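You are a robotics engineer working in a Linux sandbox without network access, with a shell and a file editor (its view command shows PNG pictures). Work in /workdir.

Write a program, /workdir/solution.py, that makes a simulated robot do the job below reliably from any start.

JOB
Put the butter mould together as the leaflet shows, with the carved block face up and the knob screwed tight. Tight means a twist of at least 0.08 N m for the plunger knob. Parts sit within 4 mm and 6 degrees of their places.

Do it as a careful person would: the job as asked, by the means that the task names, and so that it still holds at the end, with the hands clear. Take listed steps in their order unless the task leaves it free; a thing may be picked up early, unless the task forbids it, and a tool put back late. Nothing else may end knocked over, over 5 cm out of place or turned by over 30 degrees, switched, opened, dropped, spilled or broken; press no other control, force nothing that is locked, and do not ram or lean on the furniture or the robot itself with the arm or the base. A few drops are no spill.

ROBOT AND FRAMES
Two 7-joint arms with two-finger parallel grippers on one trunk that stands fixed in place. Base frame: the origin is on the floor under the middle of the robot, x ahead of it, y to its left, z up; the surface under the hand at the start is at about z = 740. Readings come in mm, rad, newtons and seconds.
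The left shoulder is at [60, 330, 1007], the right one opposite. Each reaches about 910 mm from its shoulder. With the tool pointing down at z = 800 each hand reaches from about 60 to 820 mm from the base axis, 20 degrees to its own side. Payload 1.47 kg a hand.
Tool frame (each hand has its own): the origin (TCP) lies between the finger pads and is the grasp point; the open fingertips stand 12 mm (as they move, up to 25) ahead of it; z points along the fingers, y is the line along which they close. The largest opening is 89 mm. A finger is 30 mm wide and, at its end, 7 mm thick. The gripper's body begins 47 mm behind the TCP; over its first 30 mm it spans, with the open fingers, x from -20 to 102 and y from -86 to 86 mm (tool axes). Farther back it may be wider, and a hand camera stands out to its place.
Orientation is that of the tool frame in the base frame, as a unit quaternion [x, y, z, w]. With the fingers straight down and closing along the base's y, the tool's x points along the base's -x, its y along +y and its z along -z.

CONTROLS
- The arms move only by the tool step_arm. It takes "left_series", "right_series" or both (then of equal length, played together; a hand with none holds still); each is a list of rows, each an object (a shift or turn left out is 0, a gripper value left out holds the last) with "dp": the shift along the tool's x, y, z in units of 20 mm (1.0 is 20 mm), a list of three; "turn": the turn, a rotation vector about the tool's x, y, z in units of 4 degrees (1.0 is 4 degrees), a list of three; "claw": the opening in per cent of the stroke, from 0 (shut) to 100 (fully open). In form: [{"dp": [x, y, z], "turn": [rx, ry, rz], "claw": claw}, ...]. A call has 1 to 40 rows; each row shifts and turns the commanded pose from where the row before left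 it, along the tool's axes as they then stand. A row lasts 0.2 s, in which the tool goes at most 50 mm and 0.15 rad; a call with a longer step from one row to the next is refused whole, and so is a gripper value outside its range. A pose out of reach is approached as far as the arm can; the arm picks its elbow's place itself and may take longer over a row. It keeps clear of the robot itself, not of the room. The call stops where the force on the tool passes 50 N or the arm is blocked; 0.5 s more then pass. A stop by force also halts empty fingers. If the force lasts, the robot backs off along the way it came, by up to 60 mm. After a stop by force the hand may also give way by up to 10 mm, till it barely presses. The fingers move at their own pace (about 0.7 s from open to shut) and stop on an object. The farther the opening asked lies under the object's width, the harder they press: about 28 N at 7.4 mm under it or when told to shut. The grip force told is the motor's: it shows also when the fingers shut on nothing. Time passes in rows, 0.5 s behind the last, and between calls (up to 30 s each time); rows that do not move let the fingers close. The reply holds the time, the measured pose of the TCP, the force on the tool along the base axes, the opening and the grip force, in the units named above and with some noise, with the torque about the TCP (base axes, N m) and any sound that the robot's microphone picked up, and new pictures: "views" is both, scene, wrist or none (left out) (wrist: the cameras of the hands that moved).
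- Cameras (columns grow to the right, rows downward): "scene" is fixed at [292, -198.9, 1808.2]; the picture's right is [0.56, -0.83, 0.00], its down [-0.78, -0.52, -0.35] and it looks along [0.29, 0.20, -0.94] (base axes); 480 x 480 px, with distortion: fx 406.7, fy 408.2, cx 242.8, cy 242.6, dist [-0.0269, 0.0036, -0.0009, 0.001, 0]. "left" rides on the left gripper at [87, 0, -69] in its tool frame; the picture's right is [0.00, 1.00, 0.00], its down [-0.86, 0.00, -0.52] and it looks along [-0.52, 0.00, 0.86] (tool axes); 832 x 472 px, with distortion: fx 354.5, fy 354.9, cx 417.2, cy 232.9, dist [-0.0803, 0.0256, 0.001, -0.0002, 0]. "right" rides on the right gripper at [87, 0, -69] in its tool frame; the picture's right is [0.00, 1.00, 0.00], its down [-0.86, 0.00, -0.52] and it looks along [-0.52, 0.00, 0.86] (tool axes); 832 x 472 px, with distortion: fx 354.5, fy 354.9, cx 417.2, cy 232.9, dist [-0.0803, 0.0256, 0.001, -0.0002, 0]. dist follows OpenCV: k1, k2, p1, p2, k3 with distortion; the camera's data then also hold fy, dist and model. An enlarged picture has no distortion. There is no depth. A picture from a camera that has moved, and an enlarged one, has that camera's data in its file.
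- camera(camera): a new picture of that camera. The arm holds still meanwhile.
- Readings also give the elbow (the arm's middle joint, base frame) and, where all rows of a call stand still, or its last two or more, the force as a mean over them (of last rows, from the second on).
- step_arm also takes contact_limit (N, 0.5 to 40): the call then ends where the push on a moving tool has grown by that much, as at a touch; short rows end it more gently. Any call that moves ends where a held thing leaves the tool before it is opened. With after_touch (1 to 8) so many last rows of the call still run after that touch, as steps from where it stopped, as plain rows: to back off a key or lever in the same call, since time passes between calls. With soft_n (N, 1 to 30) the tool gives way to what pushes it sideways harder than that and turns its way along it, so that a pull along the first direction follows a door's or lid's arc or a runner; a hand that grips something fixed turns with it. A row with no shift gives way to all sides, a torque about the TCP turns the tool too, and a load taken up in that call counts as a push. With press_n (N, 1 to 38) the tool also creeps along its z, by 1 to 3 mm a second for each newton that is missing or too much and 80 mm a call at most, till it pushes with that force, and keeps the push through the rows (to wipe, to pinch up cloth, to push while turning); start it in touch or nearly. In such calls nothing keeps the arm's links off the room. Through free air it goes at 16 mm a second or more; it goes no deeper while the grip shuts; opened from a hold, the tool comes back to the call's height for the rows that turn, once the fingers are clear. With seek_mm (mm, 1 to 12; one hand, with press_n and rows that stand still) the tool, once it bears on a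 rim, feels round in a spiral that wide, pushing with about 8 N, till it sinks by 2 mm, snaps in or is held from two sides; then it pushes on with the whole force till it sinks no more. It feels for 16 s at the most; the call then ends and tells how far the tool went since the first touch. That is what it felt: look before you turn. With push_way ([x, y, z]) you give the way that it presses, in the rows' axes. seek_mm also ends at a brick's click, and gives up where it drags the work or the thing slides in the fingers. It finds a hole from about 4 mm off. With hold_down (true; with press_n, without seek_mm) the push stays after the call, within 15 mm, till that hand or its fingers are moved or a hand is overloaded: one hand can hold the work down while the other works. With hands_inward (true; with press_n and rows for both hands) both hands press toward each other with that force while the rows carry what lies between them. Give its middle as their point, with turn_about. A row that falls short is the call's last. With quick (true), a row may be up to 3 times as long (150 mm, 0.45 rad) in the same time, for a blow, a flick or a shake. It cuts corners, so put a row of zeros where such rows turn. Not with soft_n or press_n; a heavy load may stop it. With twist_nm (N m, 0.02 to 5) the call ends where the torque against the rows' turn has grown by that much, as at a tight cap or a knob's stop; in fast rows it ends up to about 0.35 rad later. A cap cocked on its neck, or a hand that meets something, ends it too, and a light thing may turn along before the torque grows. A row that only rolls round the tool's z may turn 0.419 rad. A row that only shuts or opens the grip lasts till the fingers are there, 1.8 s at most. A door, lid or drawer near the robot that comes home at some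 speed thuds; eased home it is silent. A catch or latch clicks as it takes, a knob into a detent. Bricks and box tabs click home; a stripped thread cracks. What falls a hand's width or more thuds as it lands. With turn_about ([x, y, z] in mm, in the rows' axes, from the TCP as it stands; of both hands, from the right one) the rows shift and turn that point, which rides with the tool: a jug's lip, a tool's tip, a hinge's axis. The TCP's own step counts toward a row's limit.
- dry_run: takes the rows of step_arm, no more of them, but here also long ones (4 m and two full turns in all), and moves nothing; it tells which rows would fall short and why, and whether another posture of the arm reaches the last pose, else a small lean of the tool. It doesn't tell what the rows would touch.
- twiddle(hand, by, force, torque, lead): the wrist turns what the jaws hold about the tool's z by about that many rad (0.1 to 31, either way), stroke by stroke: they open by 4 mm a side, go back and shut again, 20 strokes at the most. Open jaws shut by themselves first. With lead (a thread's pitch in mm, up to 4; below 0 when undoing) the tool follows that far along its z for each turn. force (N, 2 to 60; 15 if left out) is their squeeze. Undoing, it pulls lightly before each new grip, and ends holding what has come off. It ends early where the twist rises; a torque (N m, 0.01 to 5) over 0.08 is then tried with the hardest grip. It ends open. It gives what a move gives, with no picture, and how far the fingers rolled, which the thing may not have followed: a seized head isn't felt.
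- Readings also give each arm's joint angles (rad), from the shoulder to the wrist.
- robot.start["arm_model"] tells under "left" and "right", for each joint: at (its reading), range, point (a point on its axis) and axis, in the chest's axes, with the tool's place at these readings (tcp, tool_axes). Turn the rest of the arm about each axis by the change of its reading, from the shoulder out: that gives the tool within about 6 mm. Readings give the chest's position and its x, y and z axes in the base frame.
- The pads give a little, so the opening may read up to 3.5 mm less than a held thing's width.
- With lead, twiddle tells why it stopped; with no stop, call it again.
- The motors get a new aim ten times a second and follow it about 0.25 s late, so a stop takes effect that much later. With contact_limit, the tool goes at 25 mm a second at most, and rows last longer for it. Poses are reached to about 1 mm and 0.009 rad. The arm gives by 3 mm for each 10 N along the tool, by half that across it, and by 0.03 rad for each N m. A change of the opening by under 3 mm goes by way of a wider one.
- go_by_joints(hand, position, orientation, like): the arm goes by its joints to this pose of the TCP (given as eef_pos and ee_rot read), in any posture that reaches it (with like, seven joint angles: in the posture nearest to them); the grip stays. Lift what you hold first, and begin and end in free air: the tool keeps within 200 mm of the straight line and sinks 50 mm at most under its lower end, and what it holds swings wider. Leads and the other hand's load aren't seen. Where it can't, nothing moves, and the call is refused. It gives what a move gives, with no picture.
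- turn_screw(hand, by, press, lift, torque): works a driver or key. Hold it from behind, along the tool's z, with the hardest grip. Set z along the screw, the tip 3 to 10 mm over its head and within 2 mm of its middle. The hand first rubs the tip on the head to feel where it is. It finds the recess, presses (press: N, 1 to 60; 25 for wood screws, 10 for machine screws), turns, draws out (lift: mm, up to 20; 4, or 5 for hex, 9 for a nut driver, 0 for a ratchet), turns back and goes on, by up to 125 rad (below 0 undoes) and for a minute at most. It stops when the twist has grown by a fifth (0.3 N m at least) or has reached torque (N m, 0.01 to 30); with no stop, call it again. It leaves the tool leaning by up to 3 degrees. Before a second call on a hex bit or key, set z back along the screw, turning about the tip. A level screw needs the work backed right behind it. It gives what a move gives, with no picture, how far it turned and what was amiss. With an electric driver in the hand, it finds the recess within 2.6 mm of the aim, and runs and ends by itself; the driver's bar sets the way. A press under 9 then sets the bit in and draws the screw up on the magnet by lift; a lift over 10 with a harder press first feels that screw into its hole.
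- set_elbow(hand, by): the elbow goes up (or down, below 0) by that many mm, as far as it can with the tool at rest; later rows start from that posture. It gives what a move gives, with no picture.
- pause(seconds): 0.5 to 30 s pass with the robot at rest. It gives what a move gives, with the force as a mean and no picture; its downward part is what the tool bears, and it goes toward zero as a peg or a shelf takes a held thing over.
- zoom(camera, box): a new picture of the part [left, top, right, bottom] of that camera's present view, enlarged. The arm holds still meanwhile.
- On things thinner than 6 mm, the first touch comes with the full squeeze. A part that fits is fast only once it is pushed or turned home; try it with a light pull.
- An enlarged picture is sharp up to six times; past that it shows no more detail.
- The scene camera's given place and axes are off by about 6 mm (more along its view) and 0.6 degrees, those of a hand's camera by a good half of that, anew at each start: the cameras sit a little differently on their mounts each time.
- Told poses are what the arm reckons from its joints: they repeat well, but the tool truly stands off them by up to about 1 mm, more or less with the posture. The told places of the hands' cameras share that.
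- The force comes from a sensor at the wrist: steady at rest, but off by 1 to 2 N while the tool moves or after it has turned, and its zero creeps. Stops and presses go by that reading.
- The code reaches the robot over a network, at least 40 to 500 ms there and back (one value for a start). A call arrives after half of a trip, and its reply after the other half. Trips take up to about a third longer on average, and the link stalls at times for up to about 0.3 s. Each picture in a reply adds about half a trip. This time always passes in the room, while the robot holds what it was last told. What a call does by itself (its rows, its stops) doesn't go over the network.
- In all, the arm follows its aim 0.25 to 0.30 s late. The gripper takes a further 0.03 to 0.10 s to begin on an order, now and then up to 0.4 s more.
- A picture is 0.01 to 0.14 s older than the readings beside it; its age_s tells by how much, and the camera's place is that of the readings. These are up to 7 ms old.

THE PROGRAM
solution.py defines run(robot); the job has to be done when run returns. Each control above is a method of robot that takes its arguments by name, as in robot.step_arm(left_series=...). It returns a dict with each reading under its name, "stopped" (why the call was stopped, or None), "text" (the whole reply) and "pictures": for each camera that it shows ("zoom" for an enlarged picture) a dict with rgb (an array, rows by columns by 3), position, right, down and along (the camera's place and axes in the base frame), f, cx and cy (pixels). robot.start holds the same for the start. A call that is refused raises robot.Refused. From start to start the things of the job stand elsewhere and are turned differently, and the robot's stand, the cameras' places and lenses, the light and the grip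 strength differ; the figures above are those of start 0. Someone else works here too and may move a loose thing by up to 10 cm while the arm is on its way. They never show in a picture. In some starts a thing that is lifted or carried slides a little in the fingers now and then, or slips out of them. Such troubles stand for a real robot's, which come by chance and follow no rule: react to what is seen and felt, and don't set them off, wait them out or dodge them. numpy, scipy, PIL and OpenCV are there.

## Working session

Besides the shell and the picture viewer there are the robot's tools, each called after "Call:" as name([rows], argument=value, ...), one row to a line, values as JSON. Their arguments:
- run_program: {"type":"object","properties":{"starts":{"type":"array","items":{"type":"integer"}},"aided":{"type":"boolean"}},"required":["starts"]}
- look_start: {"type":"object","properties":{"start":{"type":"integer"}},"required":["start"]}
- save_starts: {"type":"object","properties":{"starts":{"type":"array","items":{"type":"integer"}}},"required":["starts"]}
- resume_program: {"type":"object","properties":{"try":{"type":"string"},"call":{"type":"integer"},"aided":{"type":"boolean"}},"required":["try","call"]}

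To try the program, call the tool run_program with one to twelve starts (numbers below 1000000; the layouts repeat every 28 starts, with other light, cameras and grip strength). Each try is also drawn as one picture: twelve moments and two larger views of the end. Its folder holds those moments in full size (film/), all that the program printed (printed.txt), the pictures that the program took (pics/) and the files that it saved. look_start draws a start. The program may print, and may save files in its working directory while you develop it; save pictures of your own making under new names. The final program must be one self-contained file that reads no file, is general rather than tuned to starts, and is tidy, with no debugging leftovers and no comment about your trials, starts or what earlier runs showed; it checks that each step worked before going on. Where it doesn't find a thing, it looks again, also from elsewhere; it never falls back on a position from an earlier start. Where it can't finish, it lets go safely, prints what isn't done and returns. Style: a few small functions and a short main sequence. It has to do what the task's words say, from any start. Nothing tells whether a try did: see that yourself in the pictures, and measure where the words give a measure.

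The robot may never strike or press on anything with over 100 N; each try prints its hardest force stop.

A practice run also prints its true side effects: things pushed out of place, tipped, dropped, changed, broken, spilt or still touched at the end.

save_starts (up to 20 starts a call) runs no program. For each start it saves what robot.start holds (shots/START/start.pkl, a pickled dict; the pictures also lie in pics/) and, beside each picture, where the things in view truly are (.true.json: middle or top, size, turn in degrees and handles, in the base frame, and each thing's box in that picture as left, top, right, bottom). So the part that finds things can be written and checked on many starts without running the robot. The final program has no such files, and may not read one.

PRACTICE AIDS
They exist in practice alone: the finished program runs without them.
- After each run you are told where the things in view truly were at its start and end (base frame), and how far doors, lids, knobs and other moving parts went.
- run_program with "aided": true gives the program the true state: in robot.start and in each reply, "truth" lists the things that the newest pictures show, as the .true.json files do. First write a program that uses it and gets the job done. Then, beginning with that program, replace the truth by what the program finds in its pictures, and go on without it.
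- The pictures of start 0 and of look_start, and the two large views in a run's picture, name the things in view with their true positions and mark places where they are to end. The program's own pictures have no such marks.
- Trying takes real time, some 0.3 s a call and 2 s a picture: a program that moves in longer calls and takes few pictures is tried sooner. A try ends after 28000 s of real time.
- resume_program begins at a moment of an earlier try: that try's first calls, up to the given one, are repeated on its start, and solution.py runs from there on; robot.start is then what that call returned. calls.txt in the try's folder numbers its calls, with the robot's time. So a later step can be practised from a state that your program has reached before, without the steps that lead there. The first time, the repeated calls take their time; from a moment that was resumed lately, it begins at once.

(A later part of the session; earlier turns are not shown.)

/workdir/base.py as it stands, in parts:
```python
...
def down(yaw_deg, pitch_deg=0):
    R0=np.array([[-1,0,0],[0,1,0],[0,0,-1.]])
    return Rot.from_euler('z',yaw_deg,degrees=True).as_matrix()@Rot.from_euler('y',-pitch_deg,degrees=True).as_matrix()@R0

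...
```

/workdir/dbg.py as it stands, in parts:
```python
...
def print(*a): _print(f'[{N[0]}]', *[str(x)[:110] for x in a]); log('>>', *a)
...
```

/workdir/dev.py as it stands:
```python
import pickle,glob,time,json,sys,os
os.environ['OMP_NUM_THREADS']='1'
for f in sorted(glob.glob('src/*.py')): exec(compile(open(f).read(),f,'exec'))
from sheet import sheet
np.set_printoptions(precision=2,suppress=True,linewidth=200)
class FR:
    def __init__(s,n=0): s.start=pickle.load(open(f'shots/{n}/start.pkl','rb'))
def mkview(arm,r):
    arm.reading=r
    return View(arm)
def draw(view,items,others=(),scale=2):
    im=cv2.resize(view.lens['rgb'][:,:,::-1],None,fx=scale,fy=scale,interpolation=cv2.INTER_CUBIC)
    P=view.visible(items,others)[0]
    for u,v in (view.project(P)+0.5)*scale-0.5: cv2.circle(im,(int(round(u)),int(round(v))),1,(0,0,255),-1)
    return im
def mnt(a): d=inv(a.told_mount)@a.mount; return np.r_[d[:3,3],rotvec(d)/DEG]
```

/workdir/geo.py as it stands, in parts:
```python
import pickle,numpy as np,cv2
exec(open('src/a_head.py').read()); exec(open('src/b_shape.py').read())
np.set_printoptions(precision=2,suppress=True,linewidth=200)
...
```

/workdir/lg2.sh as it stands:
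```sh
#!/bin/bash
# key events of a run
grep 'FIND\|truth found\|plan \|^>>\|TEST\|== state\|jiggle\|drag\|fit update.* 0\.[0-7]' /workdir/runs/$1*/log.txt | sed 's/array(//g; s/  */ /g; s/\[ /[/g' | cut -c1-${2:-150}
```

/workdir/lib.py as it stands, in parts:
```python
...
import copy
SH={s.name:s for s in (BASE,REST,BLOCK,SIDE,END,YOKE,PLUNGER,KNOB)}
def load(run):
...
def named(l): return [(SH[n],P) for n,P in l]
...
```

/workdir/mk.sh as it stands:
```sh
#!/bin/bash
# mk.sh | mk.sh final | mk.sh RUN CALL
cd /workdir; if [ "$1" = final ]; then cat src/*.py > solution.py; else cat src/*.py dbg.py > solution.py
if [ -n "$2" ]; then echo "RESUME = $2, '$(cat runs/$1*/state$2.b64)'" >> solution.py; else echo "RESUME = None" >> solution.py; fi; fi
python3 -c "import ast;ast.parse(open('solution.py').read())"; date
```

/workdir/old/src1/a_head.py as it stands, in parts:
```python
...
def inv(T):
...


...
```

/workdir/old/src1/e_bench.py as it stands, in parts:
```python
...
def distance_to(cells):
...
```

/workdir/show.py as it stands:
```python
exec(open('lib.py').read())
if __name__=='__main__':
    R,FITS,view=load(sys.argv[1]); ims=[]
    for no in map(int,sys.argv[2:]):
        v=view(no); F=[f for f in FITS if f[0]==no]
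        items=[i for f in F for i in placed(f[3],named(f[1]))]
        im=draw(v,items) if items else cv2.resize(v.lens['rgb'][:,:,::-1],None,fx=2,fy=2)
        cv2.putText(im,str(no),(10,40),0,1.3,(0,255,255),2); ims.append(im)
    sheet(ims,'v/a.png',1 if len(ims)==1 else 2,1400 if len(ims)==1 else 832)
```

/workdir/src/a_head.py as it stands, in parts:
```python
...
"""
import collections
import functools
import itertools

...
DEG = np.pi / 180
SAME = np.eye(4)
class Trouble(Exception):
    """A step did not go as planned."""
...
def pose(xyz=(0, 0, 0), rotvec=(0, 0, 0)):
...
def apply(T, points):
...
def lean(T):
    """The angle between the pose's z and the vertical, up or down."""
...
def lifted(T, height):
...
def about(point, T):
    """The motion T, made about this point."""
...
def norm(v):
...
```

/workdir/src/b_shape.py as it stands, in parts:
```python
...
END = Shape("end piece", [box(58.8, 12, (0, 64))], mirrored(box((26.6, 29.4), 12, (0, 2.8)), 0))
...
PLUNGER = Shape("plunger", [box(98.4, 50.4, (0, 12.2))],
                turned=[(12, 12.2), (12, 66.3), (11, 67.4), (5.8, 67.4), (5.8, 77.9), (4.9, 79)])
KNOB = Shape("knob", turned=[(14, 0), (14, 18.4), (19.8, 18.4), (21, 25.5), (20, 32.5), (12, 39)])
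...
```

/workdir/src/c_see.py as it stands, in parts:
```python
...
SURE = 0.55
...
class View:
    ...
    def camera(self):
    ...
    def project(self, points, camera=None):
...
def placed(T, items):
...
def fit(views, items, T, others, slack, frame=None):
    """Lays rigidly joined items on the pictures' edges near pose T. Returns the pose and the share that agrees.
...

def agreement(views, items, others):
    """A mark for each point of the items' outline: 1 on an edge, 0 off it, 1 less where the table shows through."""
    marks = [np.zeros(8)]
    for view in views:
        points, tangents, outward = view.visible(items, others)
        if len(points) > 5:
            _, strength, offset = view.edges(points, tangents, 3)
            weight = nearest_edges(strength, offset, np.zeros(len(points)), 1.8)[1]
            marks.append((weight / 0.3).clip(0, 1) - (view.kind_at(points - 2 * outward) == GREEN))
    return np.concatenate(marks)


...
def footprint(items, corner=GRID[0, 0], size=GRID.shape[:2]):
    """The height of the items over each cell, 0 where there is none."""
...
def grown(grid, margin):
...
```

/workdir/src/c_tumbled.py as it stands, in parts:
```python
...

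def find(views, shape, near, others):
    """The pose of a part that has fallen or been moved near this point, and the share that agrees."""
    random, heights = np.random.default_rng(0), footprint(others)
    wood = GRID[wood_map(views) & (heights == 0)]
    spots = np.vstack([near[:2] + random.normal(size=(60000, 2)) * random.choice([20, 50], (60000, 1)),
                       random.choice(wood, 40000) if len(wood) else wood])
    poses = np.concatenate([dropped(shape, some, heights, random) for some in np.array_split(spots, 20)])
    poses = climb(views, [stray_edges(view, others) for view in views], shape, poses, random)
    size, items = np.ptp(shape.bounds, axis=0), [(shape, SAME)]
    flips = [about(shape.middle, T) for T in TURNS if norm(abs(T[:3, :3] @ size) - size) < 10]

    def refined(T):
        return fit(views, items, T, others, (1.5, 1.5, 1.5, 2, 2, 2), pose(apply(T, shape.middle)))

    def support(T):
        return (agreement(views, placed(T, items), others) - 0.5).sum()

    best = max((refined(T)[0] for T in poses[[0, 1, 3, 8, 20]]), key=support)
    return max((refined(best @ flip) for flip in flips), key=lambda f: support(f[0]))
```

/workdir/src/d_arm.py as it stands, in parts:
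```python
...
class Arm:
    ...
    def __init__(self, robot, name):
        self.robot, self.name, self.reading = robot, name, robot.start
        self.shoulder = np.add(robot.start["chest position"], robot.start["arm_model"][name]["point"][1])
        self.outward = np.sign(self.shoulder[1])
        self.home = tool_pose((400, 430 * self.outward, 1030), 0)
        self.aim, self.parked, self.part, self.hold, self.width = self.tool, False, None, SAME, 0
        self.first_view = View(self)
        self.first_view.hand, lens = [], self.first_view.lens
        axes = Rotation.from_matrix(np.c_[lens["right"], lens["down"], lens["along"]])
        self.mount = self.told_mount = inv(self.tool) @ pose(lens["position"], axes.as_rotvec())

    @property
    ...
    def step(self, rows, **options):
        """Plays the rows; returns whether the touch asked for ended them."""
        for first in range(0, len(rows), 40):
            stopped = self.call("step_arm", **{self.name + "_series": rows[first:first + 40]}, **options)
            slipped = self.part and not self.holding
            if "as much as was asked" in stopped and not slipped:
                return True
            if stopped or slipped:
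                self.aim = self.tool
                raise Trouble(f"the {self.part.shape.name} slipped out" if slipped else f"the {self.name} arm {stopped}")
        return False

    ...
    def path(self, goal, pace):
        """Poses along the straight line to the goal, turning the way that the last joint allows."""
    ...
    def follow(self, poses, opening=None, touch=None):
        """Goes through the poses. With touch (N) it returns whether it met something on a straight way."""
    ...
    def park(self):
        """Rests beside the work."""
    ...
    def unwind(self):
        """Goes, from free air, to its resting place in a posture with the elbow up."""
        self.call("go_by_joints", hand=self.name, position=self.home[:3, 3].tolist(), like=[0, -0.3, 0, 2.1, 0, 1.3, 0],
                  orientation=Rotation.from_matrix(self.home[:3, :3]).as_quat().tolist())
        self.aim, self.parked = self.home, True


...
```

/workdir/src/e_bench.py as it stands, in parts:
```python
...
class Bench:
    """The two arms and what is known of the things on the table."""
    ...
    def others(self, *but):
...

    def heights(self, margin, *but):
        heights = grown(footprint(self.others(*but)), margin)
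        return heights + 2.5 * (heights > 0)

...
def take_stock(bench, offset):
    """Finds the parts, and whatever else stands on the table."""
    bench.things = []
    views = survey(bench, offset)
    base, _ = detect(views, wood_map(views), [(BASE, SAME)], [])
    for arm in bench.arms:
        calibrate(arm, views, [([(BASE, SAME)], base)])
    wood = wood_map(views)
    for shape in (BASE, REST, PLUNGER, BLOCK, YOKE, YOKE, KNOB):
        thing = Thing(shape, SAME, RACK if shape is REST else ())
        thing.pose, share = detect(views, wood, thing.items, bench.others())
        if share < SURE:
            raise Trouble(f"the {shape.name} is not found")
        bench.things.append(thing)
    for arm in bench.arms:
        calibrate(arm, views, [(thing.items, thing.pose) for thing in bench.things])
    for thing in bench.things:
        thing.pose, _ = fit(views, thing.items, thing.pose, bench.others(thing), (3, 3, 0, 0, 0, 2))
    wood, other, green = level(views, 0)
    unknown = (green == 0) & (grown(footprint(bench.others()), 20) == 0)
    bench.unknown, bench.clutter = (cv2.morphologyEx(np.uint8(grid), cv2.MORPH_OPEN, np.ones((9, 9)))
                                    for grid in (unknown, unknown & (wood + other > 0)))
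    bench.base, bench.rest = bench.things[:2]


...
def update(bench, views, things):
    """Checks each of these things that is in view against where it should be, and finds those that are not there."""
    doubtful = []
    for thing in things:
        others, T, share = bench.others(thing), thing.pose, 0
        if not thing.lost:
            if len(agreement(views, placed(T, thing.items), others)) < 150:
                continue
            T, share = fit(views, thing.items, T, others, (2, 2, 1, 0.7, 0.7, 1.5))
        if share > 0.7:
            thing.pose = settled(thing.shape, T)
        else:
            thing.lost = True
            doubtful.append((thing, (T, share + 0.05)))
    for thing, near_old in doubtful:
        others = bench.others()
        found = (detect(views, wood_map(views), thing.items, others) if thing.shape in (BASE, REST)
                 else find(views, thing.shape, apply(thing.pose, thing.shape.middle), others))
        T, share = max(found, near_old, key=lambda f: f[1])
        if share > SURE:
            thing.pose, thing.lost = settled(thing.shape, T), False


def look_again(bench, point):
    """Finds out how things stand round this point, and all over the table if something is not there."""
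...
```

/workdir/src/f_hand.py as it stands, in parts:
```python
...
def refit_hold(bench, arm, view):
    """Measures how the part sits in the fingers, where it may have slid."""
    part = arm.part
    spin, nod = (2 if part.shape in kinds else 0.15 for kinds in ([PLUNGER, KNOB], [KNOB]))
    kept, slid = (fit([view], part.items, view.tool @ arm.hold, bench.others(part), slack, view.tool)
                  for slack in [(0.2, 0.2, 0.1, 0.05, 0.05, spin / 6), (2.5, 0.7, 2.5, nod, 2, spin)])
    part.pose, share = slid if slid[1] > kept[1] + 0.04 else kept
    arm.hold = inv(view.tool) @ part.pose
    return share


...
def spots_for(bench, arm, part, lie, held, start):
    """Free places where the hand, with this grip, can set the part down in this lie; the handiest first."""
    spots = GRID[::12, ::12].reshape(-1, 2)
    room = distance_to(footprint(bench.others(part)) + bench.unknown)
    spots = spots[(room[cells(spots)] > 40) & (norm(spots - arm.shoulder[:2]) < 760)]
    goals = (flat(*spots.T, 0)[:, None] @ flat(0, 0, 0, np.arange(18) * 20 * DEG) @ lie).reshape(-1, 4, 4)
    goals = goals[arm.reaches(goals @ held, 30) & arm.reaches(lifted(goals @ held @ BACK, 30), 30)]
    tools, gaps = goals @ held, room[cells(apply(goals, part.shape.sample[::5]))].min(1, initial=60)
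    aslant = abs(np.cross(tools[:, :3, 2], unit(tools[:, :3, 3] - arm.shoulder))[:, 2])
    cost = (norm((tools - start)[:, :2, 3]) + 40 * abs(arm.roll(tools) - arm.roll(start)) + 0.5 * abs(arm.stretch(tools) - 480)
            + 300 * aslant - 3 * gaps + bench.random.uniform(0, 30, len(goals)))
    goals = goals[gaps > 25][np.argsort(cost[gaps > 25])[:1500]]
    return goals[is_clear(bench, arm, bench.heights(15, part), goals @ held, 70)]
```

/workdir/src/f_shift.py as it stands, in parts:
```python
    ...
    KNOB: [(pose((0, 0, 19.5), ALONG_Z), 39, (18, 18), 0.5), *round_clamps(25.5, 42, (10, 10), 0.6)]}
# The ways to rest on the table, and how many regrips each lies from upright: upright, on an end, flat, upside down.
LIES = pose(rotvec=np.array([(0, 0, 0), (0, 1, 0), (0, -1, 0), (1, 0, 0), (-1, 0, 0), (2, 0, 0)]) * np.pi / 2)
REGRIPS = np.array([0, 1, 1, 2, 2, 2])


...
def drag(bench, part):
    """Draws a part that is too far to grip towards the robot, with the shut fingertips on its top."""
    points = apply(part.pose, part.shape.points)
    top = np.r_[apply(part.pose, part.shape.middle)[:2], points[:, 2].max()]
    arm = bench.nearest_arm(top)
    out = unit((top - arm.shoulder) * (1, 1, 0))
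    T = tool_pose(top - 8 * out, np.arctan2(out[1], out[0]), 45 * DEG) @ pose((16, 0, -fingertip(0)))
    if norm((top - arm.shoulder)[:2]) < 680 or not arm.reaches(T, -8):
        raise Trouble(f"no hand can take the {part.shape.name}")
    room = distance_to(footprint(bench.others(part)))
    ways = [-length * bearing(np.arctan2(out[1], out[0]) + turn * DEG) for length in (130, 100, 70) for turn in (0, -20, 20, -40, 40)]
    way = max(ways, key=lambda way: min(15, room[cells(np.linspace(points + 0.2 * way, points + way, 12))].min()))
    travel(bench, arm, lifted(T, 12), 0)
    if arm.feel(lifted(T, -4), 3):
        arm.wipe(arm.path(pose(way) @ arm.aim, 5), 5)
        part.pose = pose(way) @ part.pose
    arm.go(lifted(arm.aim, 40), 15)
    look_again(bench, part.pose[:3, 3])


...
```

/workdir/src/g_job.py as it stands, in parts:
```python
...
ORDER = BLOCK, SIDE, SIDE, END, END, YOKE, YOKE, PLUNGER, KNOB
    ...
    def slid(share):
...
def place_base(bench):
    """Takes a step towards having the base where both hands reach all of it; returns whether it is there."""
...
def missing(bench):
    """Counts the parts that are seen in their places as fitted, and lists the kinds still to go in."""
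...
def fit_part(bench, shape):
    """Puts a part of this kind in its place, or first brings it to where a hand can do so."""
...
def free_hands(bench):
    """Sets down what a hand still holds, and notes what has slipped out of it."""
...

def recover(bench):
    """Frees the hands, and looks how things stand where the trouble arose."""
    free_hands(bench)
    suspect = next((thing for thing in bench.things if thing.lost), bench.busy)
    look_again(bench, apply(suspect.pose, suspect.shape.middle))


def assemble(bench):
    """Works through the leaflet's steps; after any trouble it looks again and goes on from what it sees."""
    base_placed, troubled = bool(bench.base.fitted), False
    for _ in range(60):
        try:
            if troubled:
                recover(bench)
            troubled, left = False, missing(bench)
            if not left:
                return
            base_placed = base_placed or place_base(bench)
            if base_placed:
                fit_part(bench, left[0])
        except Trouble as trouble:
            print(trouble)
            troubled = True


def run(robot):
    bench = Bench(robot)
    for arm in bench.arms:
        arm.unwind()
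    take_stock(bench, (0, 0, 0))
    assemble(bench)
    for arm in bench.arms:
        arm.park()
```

```bash
cd /workdir && python3 - <<'EOF'
def sub(f,a,b):
    s=open('src/'+f).read(); assert s.count(a)==1,(f,a,s.count(a)); open('src/'+f,'w').write(s.replace(a,b))
sub('c_see.py','''def agreement(views''','''def refit(views, items, T, others, slack, frame=None):
    """Like fit, but it stays close to T unless a pose farther off agrees clearly better."""
    kept, moved = (fit(views, items, T, others, np.multiply(slack, share), frame) for share in (0.15, 1))
    return moved if moved[1] > kept[1] + 0.04 else kept


def agreement(views''')
sub('f_hand.py','''    kept, slid = (fit([view], part.items, view.tool @ arm.hold, bench.others(part), slack, view.tool)
                  for slack in [(0.2, 0.2, 0.1, 0.05, 0.05, spin / 6), (2.5, 0.7, 2.5, nod, 2, spin)])
    part.pose, share = slid if slid[1] > kept[1] + 0.04 else kept
''','''    part.pose, share = refit([view], part.items, view.tool @ arm.hold, bench.others(part),
                             (2.5, 0.7, 2.5, nod, 2, spin), view.tool)
''')
sub('c_tumbled.py','''def find(views''','''def foot_down(views, T):
    """An end piece's pose, turned over if its foot is at the other end. The foot has clipped corners."""
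    contrast = 0
    for view in views:
        face = 6 * np.sign(apply(inv(T), view.camera[:3, 3])[1])
        at = np.float32(view.project(apply(T, [[(x * (29.4 - inset), face, 32 + z * (32 - inset))
                                                for z in (-1, 1) for x in (-1, 1)] for inset in (1, 4)])))
        corner, inner = cv2.remap(view.tone, at[..., 0], at[..., 1], cv2.INTER_LINEAR)
        contrast += norm(corner - inner) @ (1, 1, -1, -1)
    right = T[2, 2] > 0 if lean(T) < 45 * DEG else contrast > 0
    return T if right else T @ about(END.middle, LIES[-1])


def find(views''')
sub('c_tumbled.py','''    return max((refined(best @ flip) for flip in flips), key=lambda f: support(f[0]))''',
'''    best, share = max((refined(best @ flip) for flip in flips), key=lambda f: support(f[0]))
    return foot_down(views, best) if shape is END else best, share''')
L='''# The ways to rest on the table, and how many regrips each lies from upright: upright, on an end, flat, upside down.
LIES = pose(rotvec=np.array([(0, 0, 0), (0, 1, 0), (0, -1, 0), (1, 0, 0), (-1, 0, 0), (2, 0, 0)]) * np.pi / 2)
REGRIPS = np.array([0, 1, 1, 2, 2, 2])
'''
sub('f_shift.py',L,'')
sub('c_tumbled.py','as_rotvec())\n','as_rotvec())\n'+L)
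sub('e_bench.py','T, share = fit(views, thing.items, T, others, (2, 2, 1, 0.7, 0.7, 1.5))','T, share = refit(views, thing.items, T, others, (3, 3, 2, 1.5, 1.5, 2))')
sub('d_arm.py','''        self.aim, self.parked, self.part, self.hold, self.width = self.tool, False, None, SAME, 0
''','''        self.aim, self.parked, self.cramped = self.tool, False, False
        self.part, self.hold, self.width = None, SAME, 0
''')
sub('d_arm.py','''            self.aim = self.tool
            raise Trouble(f"the {self.name} arm fell''','''            self.aim, self.cramped = self.tool, True
            raise Trouble(f"the {self.name} arm fell''')
sub('d_arm.py','''        """Goes, from free air, to its resting place in a posture with the elbow up."""
''','''        """Rises, and goes to its resting place in a posture with the elbow up."""
        self.cramped = False
        if self.aim[2, 3] < 950:
            self.follow(self.path(lifted(self.aim, 960 - self.aim[2, 3]), 20))
''')
sub('g_job.py','''    if share < SURE:
        raise Trouble("the mould is not where it was")''','''    if share < 0.72:
        base.lost = True
        raise Trouble("the mould is not where it was")''')
s=open('src/g_job.py').read()
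s=s[:s.index('def recover(')]+'''def recover(bench):
    """Frees the hands, and looks how things stand where the trouble arose."""
    for arm in bench.arms:
        if arm.cramped and arm.part is not bench.base:
            arm.unwind()
    free_hands(bench)
    suspect = next((thing for thing in bench.things if thing.lost), bench.busy)
    look_again(bench, apply(suspect.pose, suspect.shape.middle))


def look_over(bench):
    """Takes stock of the table, from other viewpoints if something is not found."""
    for offset in [(0, 0, 0), (25, -30, -20), (-40, 40, 10), (0, -70, -40)]:
        try:
            for arm in bench.arms:
                arm.unwind()
            return take_stock(bench, offset)
        except Trouble as trouble:
            print(trouble)
    raise Trouble("the parts are not all found, so nothing is put together")


def assemble(bench):
    """Works through the leaflet's steps; after any trouble it looks again and goes on from what it sees."""
    attempts, left, troubled = collections.Counter(), ORDER, False
    while attempts[len(left)] < 20:
        attempts[len(left)] += 1
        try:
            if troubled:
                recover(bench)
            troubled, left = False, missing(bench)
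            if not left:
                return
            if bench.base.fitted or place_base(bench):
                fit_part(bench, left[0])
        except Trouble as trouble:
            print(trouble)
            troubled = True
    raise Trouble("still to be fitted: " + ", ".join(shape.name for shape in left))


def withdraw(bench):
    """Leaves the hands empty and clear of the work."""
    with contextlib.suppress(Trouble):
        free_hands(bench)
    for arm in bench.arms:
        with contextlib.suppress(Trouble):
            arm.park()


def run(robot):
    bench = Bench(robot)
    try:
        look_over(bench)
        assemble(bench)
        print("The mould is together, and the knob is tight.")
    except Trouble as trouble:
        print("Not done:", trouble)
    withdraw(bench)
'''
open('src/g_job.py','w').write(s)
sub('a_head.py','import collections\n','import collections\nimport contextlib\n')
EOF
cat > t13.py <<'EOF'
exec(open('lib.py').read())
R,FITS,view=load('023')
for nos,name,near,oth,U,share in FINDS:
    if name=='end piece':
        V=[view(n) for n in nos]; print([np.allclose(foot_down(V,T),U) for T in (U,U@about(END.middle,LIES[-1]))])
EOF
python3 t13.py; ./mk.sh
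```

```text
[True, True]
[True, True]
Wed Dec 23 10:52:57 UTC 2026
```

```bash
cd /workdir && cat > ed.py <<'EOF'
def sub(f,a,b,n=1):
    s=open('src/'+f).read(); assert s.count(a)==n,(f,a,s.count(a)); open('src/'+f,'w').write(s.replace(a,b))
EOF
python3 - <<'EOF'
from ed import sub
sub('e_bench.py','''    def heights(self, margin, *but):
        heights = grown(footprint(self.others(*but)), margin)
''','''    def relief(self, *but):
        """The height of what stands on each cell. A thing that is lost may be anywhere near its last place."""
        lost = [item for thing in self.things if thing.lost and thing not in but for item in placed(thing.pose, thing.items)]
        return np.maximum(footprint(self.others(*but)), cv2.dilate(footprint(lost), np.ones((75, 75))))

    def heights(self, margin, *but):
        heights = grown(self.relief(*but), margin)
''')
sub('f_hand.py','distance_to(footprint(bench.others(part)) + bench.unknown)','distance_to(bench.relief(part) + bench.unknown)')
sub('f_shift.py','distance_to(footprint(bench.others(part)))','distance_to(bench.relief(part))')
EOF
./mk.sh
```

```text
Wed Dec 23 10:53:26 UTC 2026
```

Call:
run_program(starts=[18,22], aided=true)

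```text
start 18: the program ran to its end; ended at 938 s after 401 calls; force stops 0; side effects: none; picture: runs/024_start18/film.png
truly, at the start (base frame, mm): mould base middle [501.0, 109.0, 755.0], turned 156.0 degrees; carved block middle [896.0, -163.0, 748.0], turned -105.0 degrees; long side middle [663.0, 330.0, 776.0], turned 55.0 degrees; end piece middle [581.0, 386.0, 778.0], turned -125.0 degrees; mould yoke middle [719.0, 48.0, 769.0], turned 83.0 degrees; long side middle [704.0, 301.0, 776.0], turned 55.0 degrees; end piece middle [622.0, 358.0, 778.0], turned -125.0 degrees; mould yoke middle [419.0, -275.0, 769.0], turned -78.0 degrees; butter plunger middle [640.0, -203.0, 779.0], turned 144.0 degrees; plunger knob middle [800.0, -317.0, 759.0], turned 89.0 degrees; drying rest middle [642.0, 344.0, 752.0], turned -125.0 degrees
truly, at the end (base frame, mm): mould base middle [458.0, 60.0, 755.0], turned 156.0 degrees; long side middle [445.0, 30.0, 792.0], turned -24.0 degrees; end piece middle [407.0, 83.0, 802.0], turned 66.0 degrees; mould yoke middle [389.0, 91.0, 822.0], turned 66.0 degrees; long side middle [472.0, 90.0, 792.0], turned 156.0 degrees; end piece middle [510.0, 37.0, 802.0], turned 65.0 degrees; mould yoke middle [528.0, 29.0, 822.0], turned -114.0 degrees; butter plunger middle [459.0, 60.0, 821.0], turned 156.0 degrees; plunger knob middle [459.0, 60.0, 869.0], turned -111.0 degrees; drying rest middle [642.0, 344.0, 752.0], turned -125.0 degrees
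[38] the fingers did not get the block
[54] the fingers did not get the block
[70] the fingers did not get the block
[86] the fingers did not get the block
[102] the fingers did not get the block
[118] the fingers did not get the block
[190] the side slipped out
[191] the left arm stopped in row 2 (left hand): the held thing left the tool; the commanded pose is now the measure
[285] the yoke slipped out
[400] The mould is together, and the knob is tight.
real 1036 cpu 92

start 22: the program ran to its end; ended at 582 s after 230 calls; force stops 0; side effects: none; picture: runs/024_start22/film.png
truly, at the start (base frame, mm): mould base middle [626.0, -9.0, 755.0], turned 61.0 degrees; carved block middle [840.0, 21.0, 748.0], turned -27.0 degrees; long side middle [701.0, 247.0, 776.0], turned 54.0 degrees; end piece middle [620.0, 306.0, 778.0], turned -126.0 degrees; mould yoke middle [454.0, -316.0, 769.0], turned -100.0 degrees; long side middle [741.0, 218.0, 776.0], turned 54.0 degrees; end piece middle [661.0, 277.0, 778.0], turned -126.0 degrees; mould yoke middle [827.0, -326.0, 769.0], turned 7.0 degrees; butter plunger middle [765.0, -422.0, 779.0], turned -31.0 degrees; plunger knob middle [841.0, -122.0, 759.0], turned 18.0 degrees
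truly, at the end (base frame, mm): mould base middle [501.0, -20.0, 755.0], turned 75.0 degrees; carved block middle [501.0, -20.0, 774.0], turned 75.0 degrees; long side middle [469.0, -12.0, 792.0], turned -105.0 degrees; end piece middle [515.0, 34.0, 802.0], turned 165.0 degrees; mould yoke middle [520.0, 53.0, 822.0], turned 165.0 degrees; long side middle [533.0, -29.0, 792.0], turned 75.0 degrees; end piece middle [486.0, -75.0, 802.0], turned 165.0 degrees; mould yoke middle [481.0, -94.0, 822.0], turned -15.0 degrees; butter plunger middle [501.0, -21.0, 821.0], turned 77.0 degrees; plunger knob middle [501.0, -21.0, 869.0], turned 158.0 degrees; drying rest middle [681.0, 262.0, 752.0], turned -126.0 degrees
[229] The mould is together, and the knob is tight.
real 692 cpu 37
```

```bash
cd /workdir; sed -n '/== state 30/,/== state 46/p' runs/024_start18/log.txt | grep -v 'look_round\|update' | cut -c1-200 | head -24; grep 'plan block\|did not get\|drag' runs/024_start18/log.txt | sed 's/array(//g; s/  */ /g' | cut -c1-170; grep -A8 '^189 ' runs/024_start18/log.txt | cut -c1-230; ./lg2.sh 024_start18 | grep -A1 'FIND'
```

```text
== state 309 fit_part yoke cpu 82
   plan yoke [ 450.  -240.   791.3] up [1. 0. 0.] -> ('right', 16, 'lean', 43, 47, array([ 450., -270.,  769.]), 'up', array([0., 0., 1.])) cpu 0
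310 626s/725 l shift_part/pick/travel/make_room/park/go 4 [ 395.4 -242.2  959.9] F [ 0.3 -0.3 -0.3] M [0.04 0.   0.02] w 48.0 0.0  
311 633s/730 l shift_part/pick/travel/make_room/park/go 29 [ 399.9  430.1 1030.4] F [0.2 0.6 2.9] M [-0.04 -0.03 -0.08] w 48.0 0.1  
312 637s/733 r shift_part/pick/travel 15 [ 440.4 -293.5  829.1] F [-0.2 -0.5  0.1] M [ 0.04 -0.03  0.01] w 32.4 0.0  
   fit pick 313 yoke 0.91 [ 0.19 -0.02  0.1 ] [ 0.03 -0.    0.  ]
314 640s/737 r shift_part/pick/feel 10 [ 445.6 -262.3  796.3] F [ 0.1 -0.1  0. ] M [0.01 0.   0.01] w 32.4 0.1  
315 641s/738 r shift_part/pick/grip 2 [ 445.7 -262.6  796.4] F [0.3 0.1 0.1] M [ 0.02 -0.02  0.  ] w 16.1 23.2  
   truth held yoke off [-1.02  0.1  -0.3 ] tilt 90 mine 90.0 yaw 63.0 mine 83.1
   fit pick 316 yoke 0.82 [0.86 0.22 0.08] [-0.06  0.01  0.01]
317 642s/741 r shift_part/set_down/travel/go 2 [ 445.3 -262.5  813.7] F [ 0.5  0.2 -0.6] M [0.   0.05 0.03] w 16.1 23.1  
318 646s/745 r shift_part/set_down/travel 16 [ 451.  -264.6  811.5] F [-0.9  0.4  3.7] M [ 0.21  0.03 -0.01] w 16.1 23.0  
319 647s/746 r shift_part/set_down/travel/go 1 [ 451.4 -264.6  811.3] F [-3.1  1.2 15.6] M [-0.03  0.18 -0.04] w 16.1 23.0  
320 648s/747 r shift_part/set_down/travel/go 1 [ 451.4 -264.8  809.2] F [-3.2  1.8 18.5] M [-0.1   0.21 -0.05] w 16.1 23.5  
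321 649s/748 r shift_part/set_down/travel/go 1 [ 451.2 -265.1  808.3] F [-3.   1.6 18.2] M [-0.13  0.17  0.04] w 16.1 22.9  
   truth held yoke off [ -0.6   -2.68 -16.48] tilt 0 mine 0.2 yaw -100.0 mine 79.9
   fit refit 322 yoke 0.01 [0.01 0.02 0.01] [-0.  0. -0.]
   fit refit 322 yoke 0.61 [ 3.64  0.6  -2.05] [-0.   -0.95 -0.01]
323 650s/750 r shift_part/set_down/go 1 [ 451.6 -265.5  805. ] F [-1.5  4.9 17.8] M [-0.11  0.12 -0.06] w 16.1 22.6  
324 651s/751 r shift_part/set_down/go 1 [ 451.6 -266.1  804.2] F [-1.5  6.6 17.1] M [-0.07  0.17 -0.12] w 16.1 22.7  
325 652s/752 r shift_part/set_down/go 1 [ 451.6 -267.2  804. ] F [ 0.8  6.2 15.8] M [-0.1   0.03 -0.06] w 16.1 22.6  
326 653s/753 r shift_part/set_down/feel 8 [ 451.7 -268.4  801.2] F [ 0.   0.  -0.4] M [0.01 0.   0.01] w 16.1 22.6 stopped in row 4 (right hand): TOUCH 
327 654s/754 r shift_part/set_down/release/grip 2 [ 451.8 -268.3  801.2] F [-0.3  0.1 -0.1] M [-0.02 -0.02  0.04] w 30.0 0.0  
328 656s/755 r shift_part/set_down/release/go 5 [ 457.6 -234.7  832. ] F [ 0.1 -0.2 -0.3] M [-0.01  0.01 -0.01] w 30.0 0.0  
 plan block [ 896.93 -161.85 748. ] up [0. 0. 1.] -> ('right', 51, 'lean', 38, 38, [ 750., -420., 748.]), 'up', [0., 0., 1.])) cpu 1
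>> the fingers did not get the block
 plan block [ 894.85 -149.64 748. ] up [-0. 0. 1.] -> ('right', 51, 'lean', 37, 37, [ 750., -420., 748.]), 'up', [0., 0., 1.])) cpu 0
>> the fingers did not get the block
 plan block [ 893.36 -135.76 748. ] up [ 0. -0. 1.] -> ('right', 51, 'lean', 38, 38, [ 750., -420., 748.]), 'up', [0., 0., 1.])) cpu 0
>> the fingers did not get the block
 plan block [ 889.46 -125.31 748. ] up [ 0. -0. 1.] -> ('right', 51, 'lean', 54, 54, [ 750., -420., 748.]), 'up', [0., 0., 1.])) cpu 0
>> the fingers did not get the block
 plan block [ 887.38 -116.46 748. ] up [-0. 0. 1.] -> ('right', 51, 'lean', 34, 34, [ 750., -420., 748.]), 'up', [0., 0., 1.])) cpu 0
>> the fingers did not get the block
 plan block [ 884.54 -106.35 748. ] up [ 0. -0. 1.] -> ('right', 51, 'lean', 54, 54, [ 750., -420., 748.]), 'up', [0., 0., 1.])) cpu 0
>> the fingers did not get the block
 plan block [ 880.3 -102.06 751.09] up [-0.05 -0.03 1. ] -> ('right', 51, 'lean', 57, 60, [ 750., -420., 748.]), 'up', [0., 0., 1.])) cpu 0
 FIND [41, 43, 45, 47] block 0.97 [894.85 -149.64 747.37] near [896.15 -162.72 748. ] cpu 5
 truth found block off [-1.85 -1.36 0.63] tilt 0 mine 0.7 yaw -107.0 mine -106.3
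--
 FIND [57, 59, 61, 63] block 0.98 [893.36 -135.76 747. ] near [893.62 -150.47 748. ] cpu 4
 truth found block off [-2.36 -0.24 1. ] tilt 0 mine 0.7 yaw -108.0 mine 72.0
--
 FIND [73, 75, 77, 79] block 0.97 [889.46 -125.31 748.05] near [891.66 -136.32 748. ] cpu 3
 truth found block off [-1.46 -0.69 -0.05] tilt 0 mine 0.6 yaw -109.0 mine 71.6
--
 FIND [89, 91, 93, 95] block 0.98 [887.38 -116.46 747.17] near [888.07 -125.31 748. ] cpu 5
 truth found block off [-1.38 -0.54 0.83] tilt 0 mine 0.6 yaw -106.0 mine -106.1
--
 FIND [105, 107, 109, 111] block 0.98 [884.54 -106.35 746.06] near [885.98 -116.51 748. ] cpu 4
 truth found block off [-2.54 -0.65 1.94] tilt 0 mine 0.9 yaw -108.0 mine 72.2
--
 FIND [194, 196, 198, 200] side 0.97 [702.13 297.64 775.53] near [704.08 301. 807.42] cpu 5
 truth found side off [-0.13 -0.64 0.47] tilt 0 mine 0.1 yaw 55.0 mine 55.4
--
 FIND [288, 290, 292, 294] yoke 0.95 [420.11 -258.78 747.25] near [423.41 -260.81 781.14] cpu 4
 truth found yoke off [-0.11 -0.22 0.75] tilt 90 mine 90.1 yaw -74.0 mine 106.5
```

```bash
cd /workdir && grep -B1 -A9 '== state 30 ' runs/024_start18/log.txt | grep -v 'look_round\|update' | sed 's/array(//g; s/  */ /g' | cut -c1-170 | tail -8;  grep -B3 -A3 '^38 ' runs/024_start18/log.txt | cut -c1-170 | tail -5; grep -A5 '^189' runs/024_start18/log.txt | cut -c1-200;  grep '^19[01] ' runs/024_start18/log.txt | cut -c1-200; python3 show.py 024_start18 34 316 322 313
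```

```text
37 93s/105 r shift_part/pick/release/grip 2 [ 860.8 -199.9  768.6] F [0.1 0.1 0. ] M [-0.01  0.01  0.  ] w 88.8 0.1  
38 95s/107 r shift_part/pick/release/go 5 [ 841.4 -220.1  804.1] F [ 0.2  0.  -0.1] M [0.   0.02 0.  ] w 88.8 0.0  
>> the fingers did not get the block
== state 38 recover () cpu 22
39 96s/108 r recover/look_again/look_round/travel/go 2 [ 841.1 -220.4  832.7] F [-0.1  0.1 -0.2] M [-0.01 -0.03 -0.02] w 88.8 0.0  
190 406s/477 l travel/go 3 [689.6 280.  834.6] F [ 0.2  0.3 -0.5] M [-0.06  0.02 -0.01] w 4.8 0.1  
191 407s/477 l recover/look_again/look_round/travel/go 2 [689.7 280.7 836.4] F [0.6 0.5 1. ] M [-0.07  0.09 -0.02] w 4.8 0.1 stopped in row 2 (left hand): the held thing left the tool 
```

```bash
cd /workdir && grep '^3[1-6] ' runs/024_start18/log.txt | cut -c1-190; grep -B8 '^190 ' runs/024_start18/log.txt | cut -c1-170 | tail -6; grep '^1[23][0-9] .*pick/\(feel\|grip\)' runs/024_start18/log.txt | cut -c1-190; ls runs/024_start18/pics | sed -n '20,30p' | tr '\n' ' '
```

```text
31 82s/95 l shift_part/pick/travel/make_room/park/go 10 [ 401.6  430.2 1028.4] F [-0.2  0.1 -0.3] M [-0.01 -0.03 -0.01] w 58.0 0.1  
32 87s/98 r shift_part/pick/travel 17 [ 843.7 -218.5  813.3] F [-0.2  2.5  1. ] M [-0.34  0.04 -0.2 ] w 88.3 0.0  
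33 88s/99 r shift_part/pick/travel/go 1 [ 843.  -218.1  805.1] F [-0.1  3.6  1. ] M [-0.44  0.06 -0.26] w 88.3 0.0  
35 90s/103 r shift_part/pick/feel 9 [ 859.9 -199.9  768.4] F [0.  0.4 0.1] M [-0.05  0.01 -0.03] w 88.3 0.1  
36 92s/104 r shift_part/pick/grip 2 [ 860.2 -200.7  770.5] F [ 0.1 -1.1  2.8] M [-0.03 -0.06 -0.04] w 42.0 0.7  
   fit pick 186 side 0.96 [-0.35  0.46  0.22] [-0.    0.    0.14]
187 403s/472 l pick/feel 10 [689.7 280.3 803.1] F [0.3 0.2 0. ] M [-0.03  0.05 -0.01] w 29.2 0.0  
188 404s/474 l pick/grip 2 [689.7 280.6 803.2] F [0.2 0.1 0. ] M [0.   0.06 0.01] w 13.2 21.1  
   truth held side off [-0.14 -0.57 -0.  ] tilt 0 mine 0.0 yaw 55.0 mine 55.3
   fit pick 189 side 0.94 [ 0.05  0.06 -0.  ] [ 0.01 -0.04 -0.02]
190 406s/477 l travel/go 3 [689.6 280.  834.6] F [ 0.2  0.3 -0.5] M [-0.06  0.02 -0.01] w 4.8 0.1  
132 295s/348 r shift_part/pick/feel 9 [ 865.9 -117.7  772.8] F [-0.2 -0.4  0.1] M [ 0.01 -0.02  0.01] w 74.8 0.0  
133 296s/350 r shift_part/pick/grip 2 [ 866.9 -118.4  775.9] F [-0.7 -0.3  3.5] M [-0.05 -0.08 -0.01] w 52.8 26.4  
022_right.png 024_right.json 024_right.png 028_left.json 028_left.png 032_left.json 032_left.png 037_left.json 037_left.png 044_right.json 044_right.png 
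```

View /workdir/v/a.png

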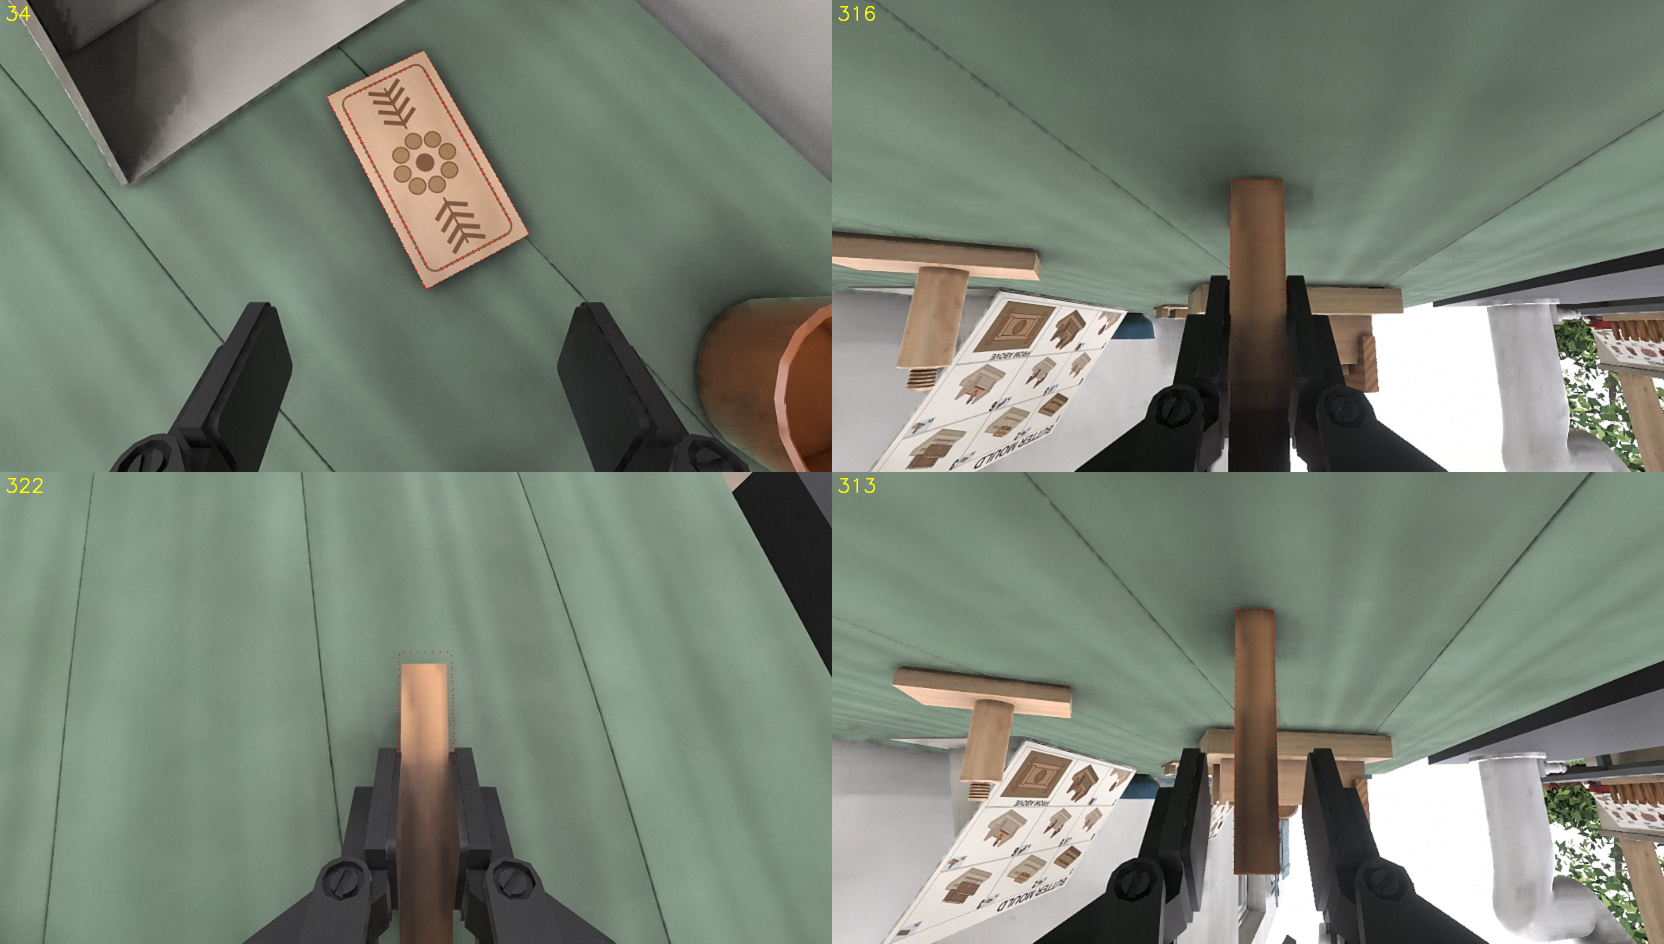

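```bash
cd /workdir && cat > t13.py <<'EOF'
exec(open('lib.py').read())
def wide(v,items,T,oth,sh):
    spin, nod = (2 if sh in kinds else 0.15 for kinds in ([PLUNGER, KNOB], [KNOB]))
    sl=(2.5,0.7,2.5,nod,2,spin); best=refit([v],items,T,oth,sl,v.tool)
    far=max((fit([v],items,lifted(T,-d),oth,sl,v.tool) for d in (6,12,18,24)),key=lambda f:f[1])
    return best,far
for run in ('024_start18','024_start22'):
  R,FITS,view=load(run); done=set()
  for f in FITS:
    if R[f[0]][4] and len(f[5])==2 and f[5][0][0]==2.5 and f[0] not in done:
        done.add(f[0]); v=view(f[0]); sh=SH[f[1][0][0]]; out=[]
        for s in (0,9,15,22):
            best,far=wide(v,named(f[1]),lifted(f[2],s),named(f[4]),sh); U=far[0] if far[1]>best[1]+.04 else best[0]
            e=apply(U,sh.middle)-apply(f[2],sh.middle); out.append(f'{best[1]:.2f}/{far[1]:.2f} {norm(e[:2]):.1f},{e[2]:.1f}')
        print(f[0],sh.name[:5],' | '.join(out))
EOF
python3 t13.py
```

```text
137 block 0.53/0.60 2.2,-1.3 | 0.59/0.63 4.2,6.1 | 0.38/0.63 2.4,3.3 | -0.09/0.59 4.2,6.1
150 block 0.96/0.96 0.0,0.0 | 0.92/0.96 0.3,0.1 | 0.35/0.96 0.0,0.1 | 0.28/0.96 0.0,0.1
160 block 0.96/0.96 0.4,-6.2 | 0.60/0.96 0.3,-6.3 | 0.59/0.96 0.3,-6.3 | 0.33/0.96 0.4,-6.2
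176 side 0.92/0.93 0.2,0.2 | 0.90/0.92 0.6,1.3 | 0.59/0.92 0.4,0.8 | 0.44/0.92 0.2,0.3
209 side 0.88/0.89 0.6,-2.7 | 0.86/0.89 0.6,-2.4 | 0.62/0.89 0.4,-3.3 | 0.54/0.88 0.6,-2.7
226 end p 0.86/0.90 0.1,-10.3 | 0.69/0.90 0.1,-10.3 | 0.70/0.90 0.1,-10.3 | 0.76/0.87 0.5,-9.2
241 end p 0.91/0.91 0.1,-0.2 | 0.89/0.91 0.4,1.3 | 0.75/0.91 0.0,-0.3 | 0.69/0.91 0.0,-0.3
257 yoke 0.92/0.92 0.2,0.0 | 0.91/0.92 0.3,0.4 | 0.76/0.92 0.1,-0.3 | 0.40/0.92 0.2,0.0
271 yoke 0.92/0.93 0.2,0.1 | 0.92/0.93 0.3,0.4 | 0.79/0.93 0.2,0.2 | 0.55/0.93 0.2,0.2
305 yoke 0.80/0.81 0.1,-0.2 | 0.28/0.81 0.1,-0.3 | 0.27/0.81 0.1,-0.3 | 0.23/0.81 0.1,-0.3
322 yoke 0.61/0.77 0.6,-11.8 | -0.05/0.77 1.4,-13.4 | 0.07/0.77 1.4,-13.4 | 0.03/0.57 2.2,-4.6
339 yoke 0.91/0.92 0.2,-0.0 | 0.87/0.92 0.3,-0.2 | 0.45/0.92 0.3,-0.2 | 0.58/0.92 0.2,0.0
354 plung 0.89/0.66 0.1,0.1 | 0.58/0.90 0.6,1.2 | 0.39/0.90 0.6,1.2 | 0.20/0.90 0.5,1.1
370 knob 0.82/0.82 0.0,-0.0 | 0.81/0.82 0.0,0.1 | 0.21/0.82 0.1,-0.1 | 0.16/0.82 0.1,-0.1
382 knob 0.82/0.82 0.1,-0.0 | 0.34/0.82 0.1,-0.0 | 0.31/0.82 0.1,-0.0 | 0.24/0.82 0.1,-0.0
37 block 0.98/0.98 0.0,-0.0 | 0.98/0.98 0.0,-0.0 | 0.47/0.98 0.0,-0.0 | 0.24/0.98 0.0,-0.0
52 block 0.91/0.91 0.0,0.1 | 0.91/0.93 0.0,0.1 | 0.54/0.93 0.2,0.2 | 0.54/0.91 0.0,0.1
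69 side 0.87/0.88 0.1,0.1 | 0.89/0.89 0.1,0.5 | 0.60/0.89 0.1,0.5 | 0.55/0.89 0.1,0.4
86 side 0.94/0.94 0.1,0.0 | 0.88/0.94 0.1,-0.1 | 0.68/0.94 0.1,-0.1 | 0.53/0.94 0.1,0.2
100 end p 0.88/0.89 0.2,-0.1 | 0.84/0.89 0.5,-0.4 | 0.74/0.89 0.5,-0.4 | 0.67/0.89 0.4,-0.3
114 end p 0.90/0.90 0.1,0.1 | 0.86/0.89 0.8,2.1 | 0.72/0.89 0.2,0.2 | 0.67/0.89 0.3,0.2
130 yoke 0.91/0.91 0.0,-0.0 | 0.90/0.91 0.1,0.3 | 0.70/0.91 0.1,-0.9 | 0.57/0.91 0.1,-0.5
144 yoke 0.91/0.88 0.1,0.1 | 0.87/0.91 0.3,0.6 | 0.61/0.91 0.5,-0.3 | 0.57/0.91 0.2,0.0
160 yoke 0.91/0.92 0.2,0.1 | 0.90/0.92 0.4,0.8 | 0.72/0.92 0.6,-0.1 | 0.65/0.92 0.5,0.1
174 plung 0.84/0.69 0.0,0.1 | 0.85/0.87 0.9,1.6 | 0.45/0.87 0.6,1.0 | 0.40/0.86 0.6,1.0
188 plung 0.92/0.92 0.1,0.0 | 0.90/0.92 0.8,1.6 | 0.50/0.92 0.2,0.4 | 0.34/0.92 0.2,0.4
202 knob 0.91/0.90 0.0,0.1 | 0.90/0.91 0.1,0.2 | 0.63/0.91 0.1,0.2 | 0.36/0.91 0.1,0.2
214 knob 0.83/0.83 0.0,0.1 | 0.82/0.83 0.6,0.9 | 0.54/0.83 0.0,0.2 | 0.39/0.83 0.1,0.2
```

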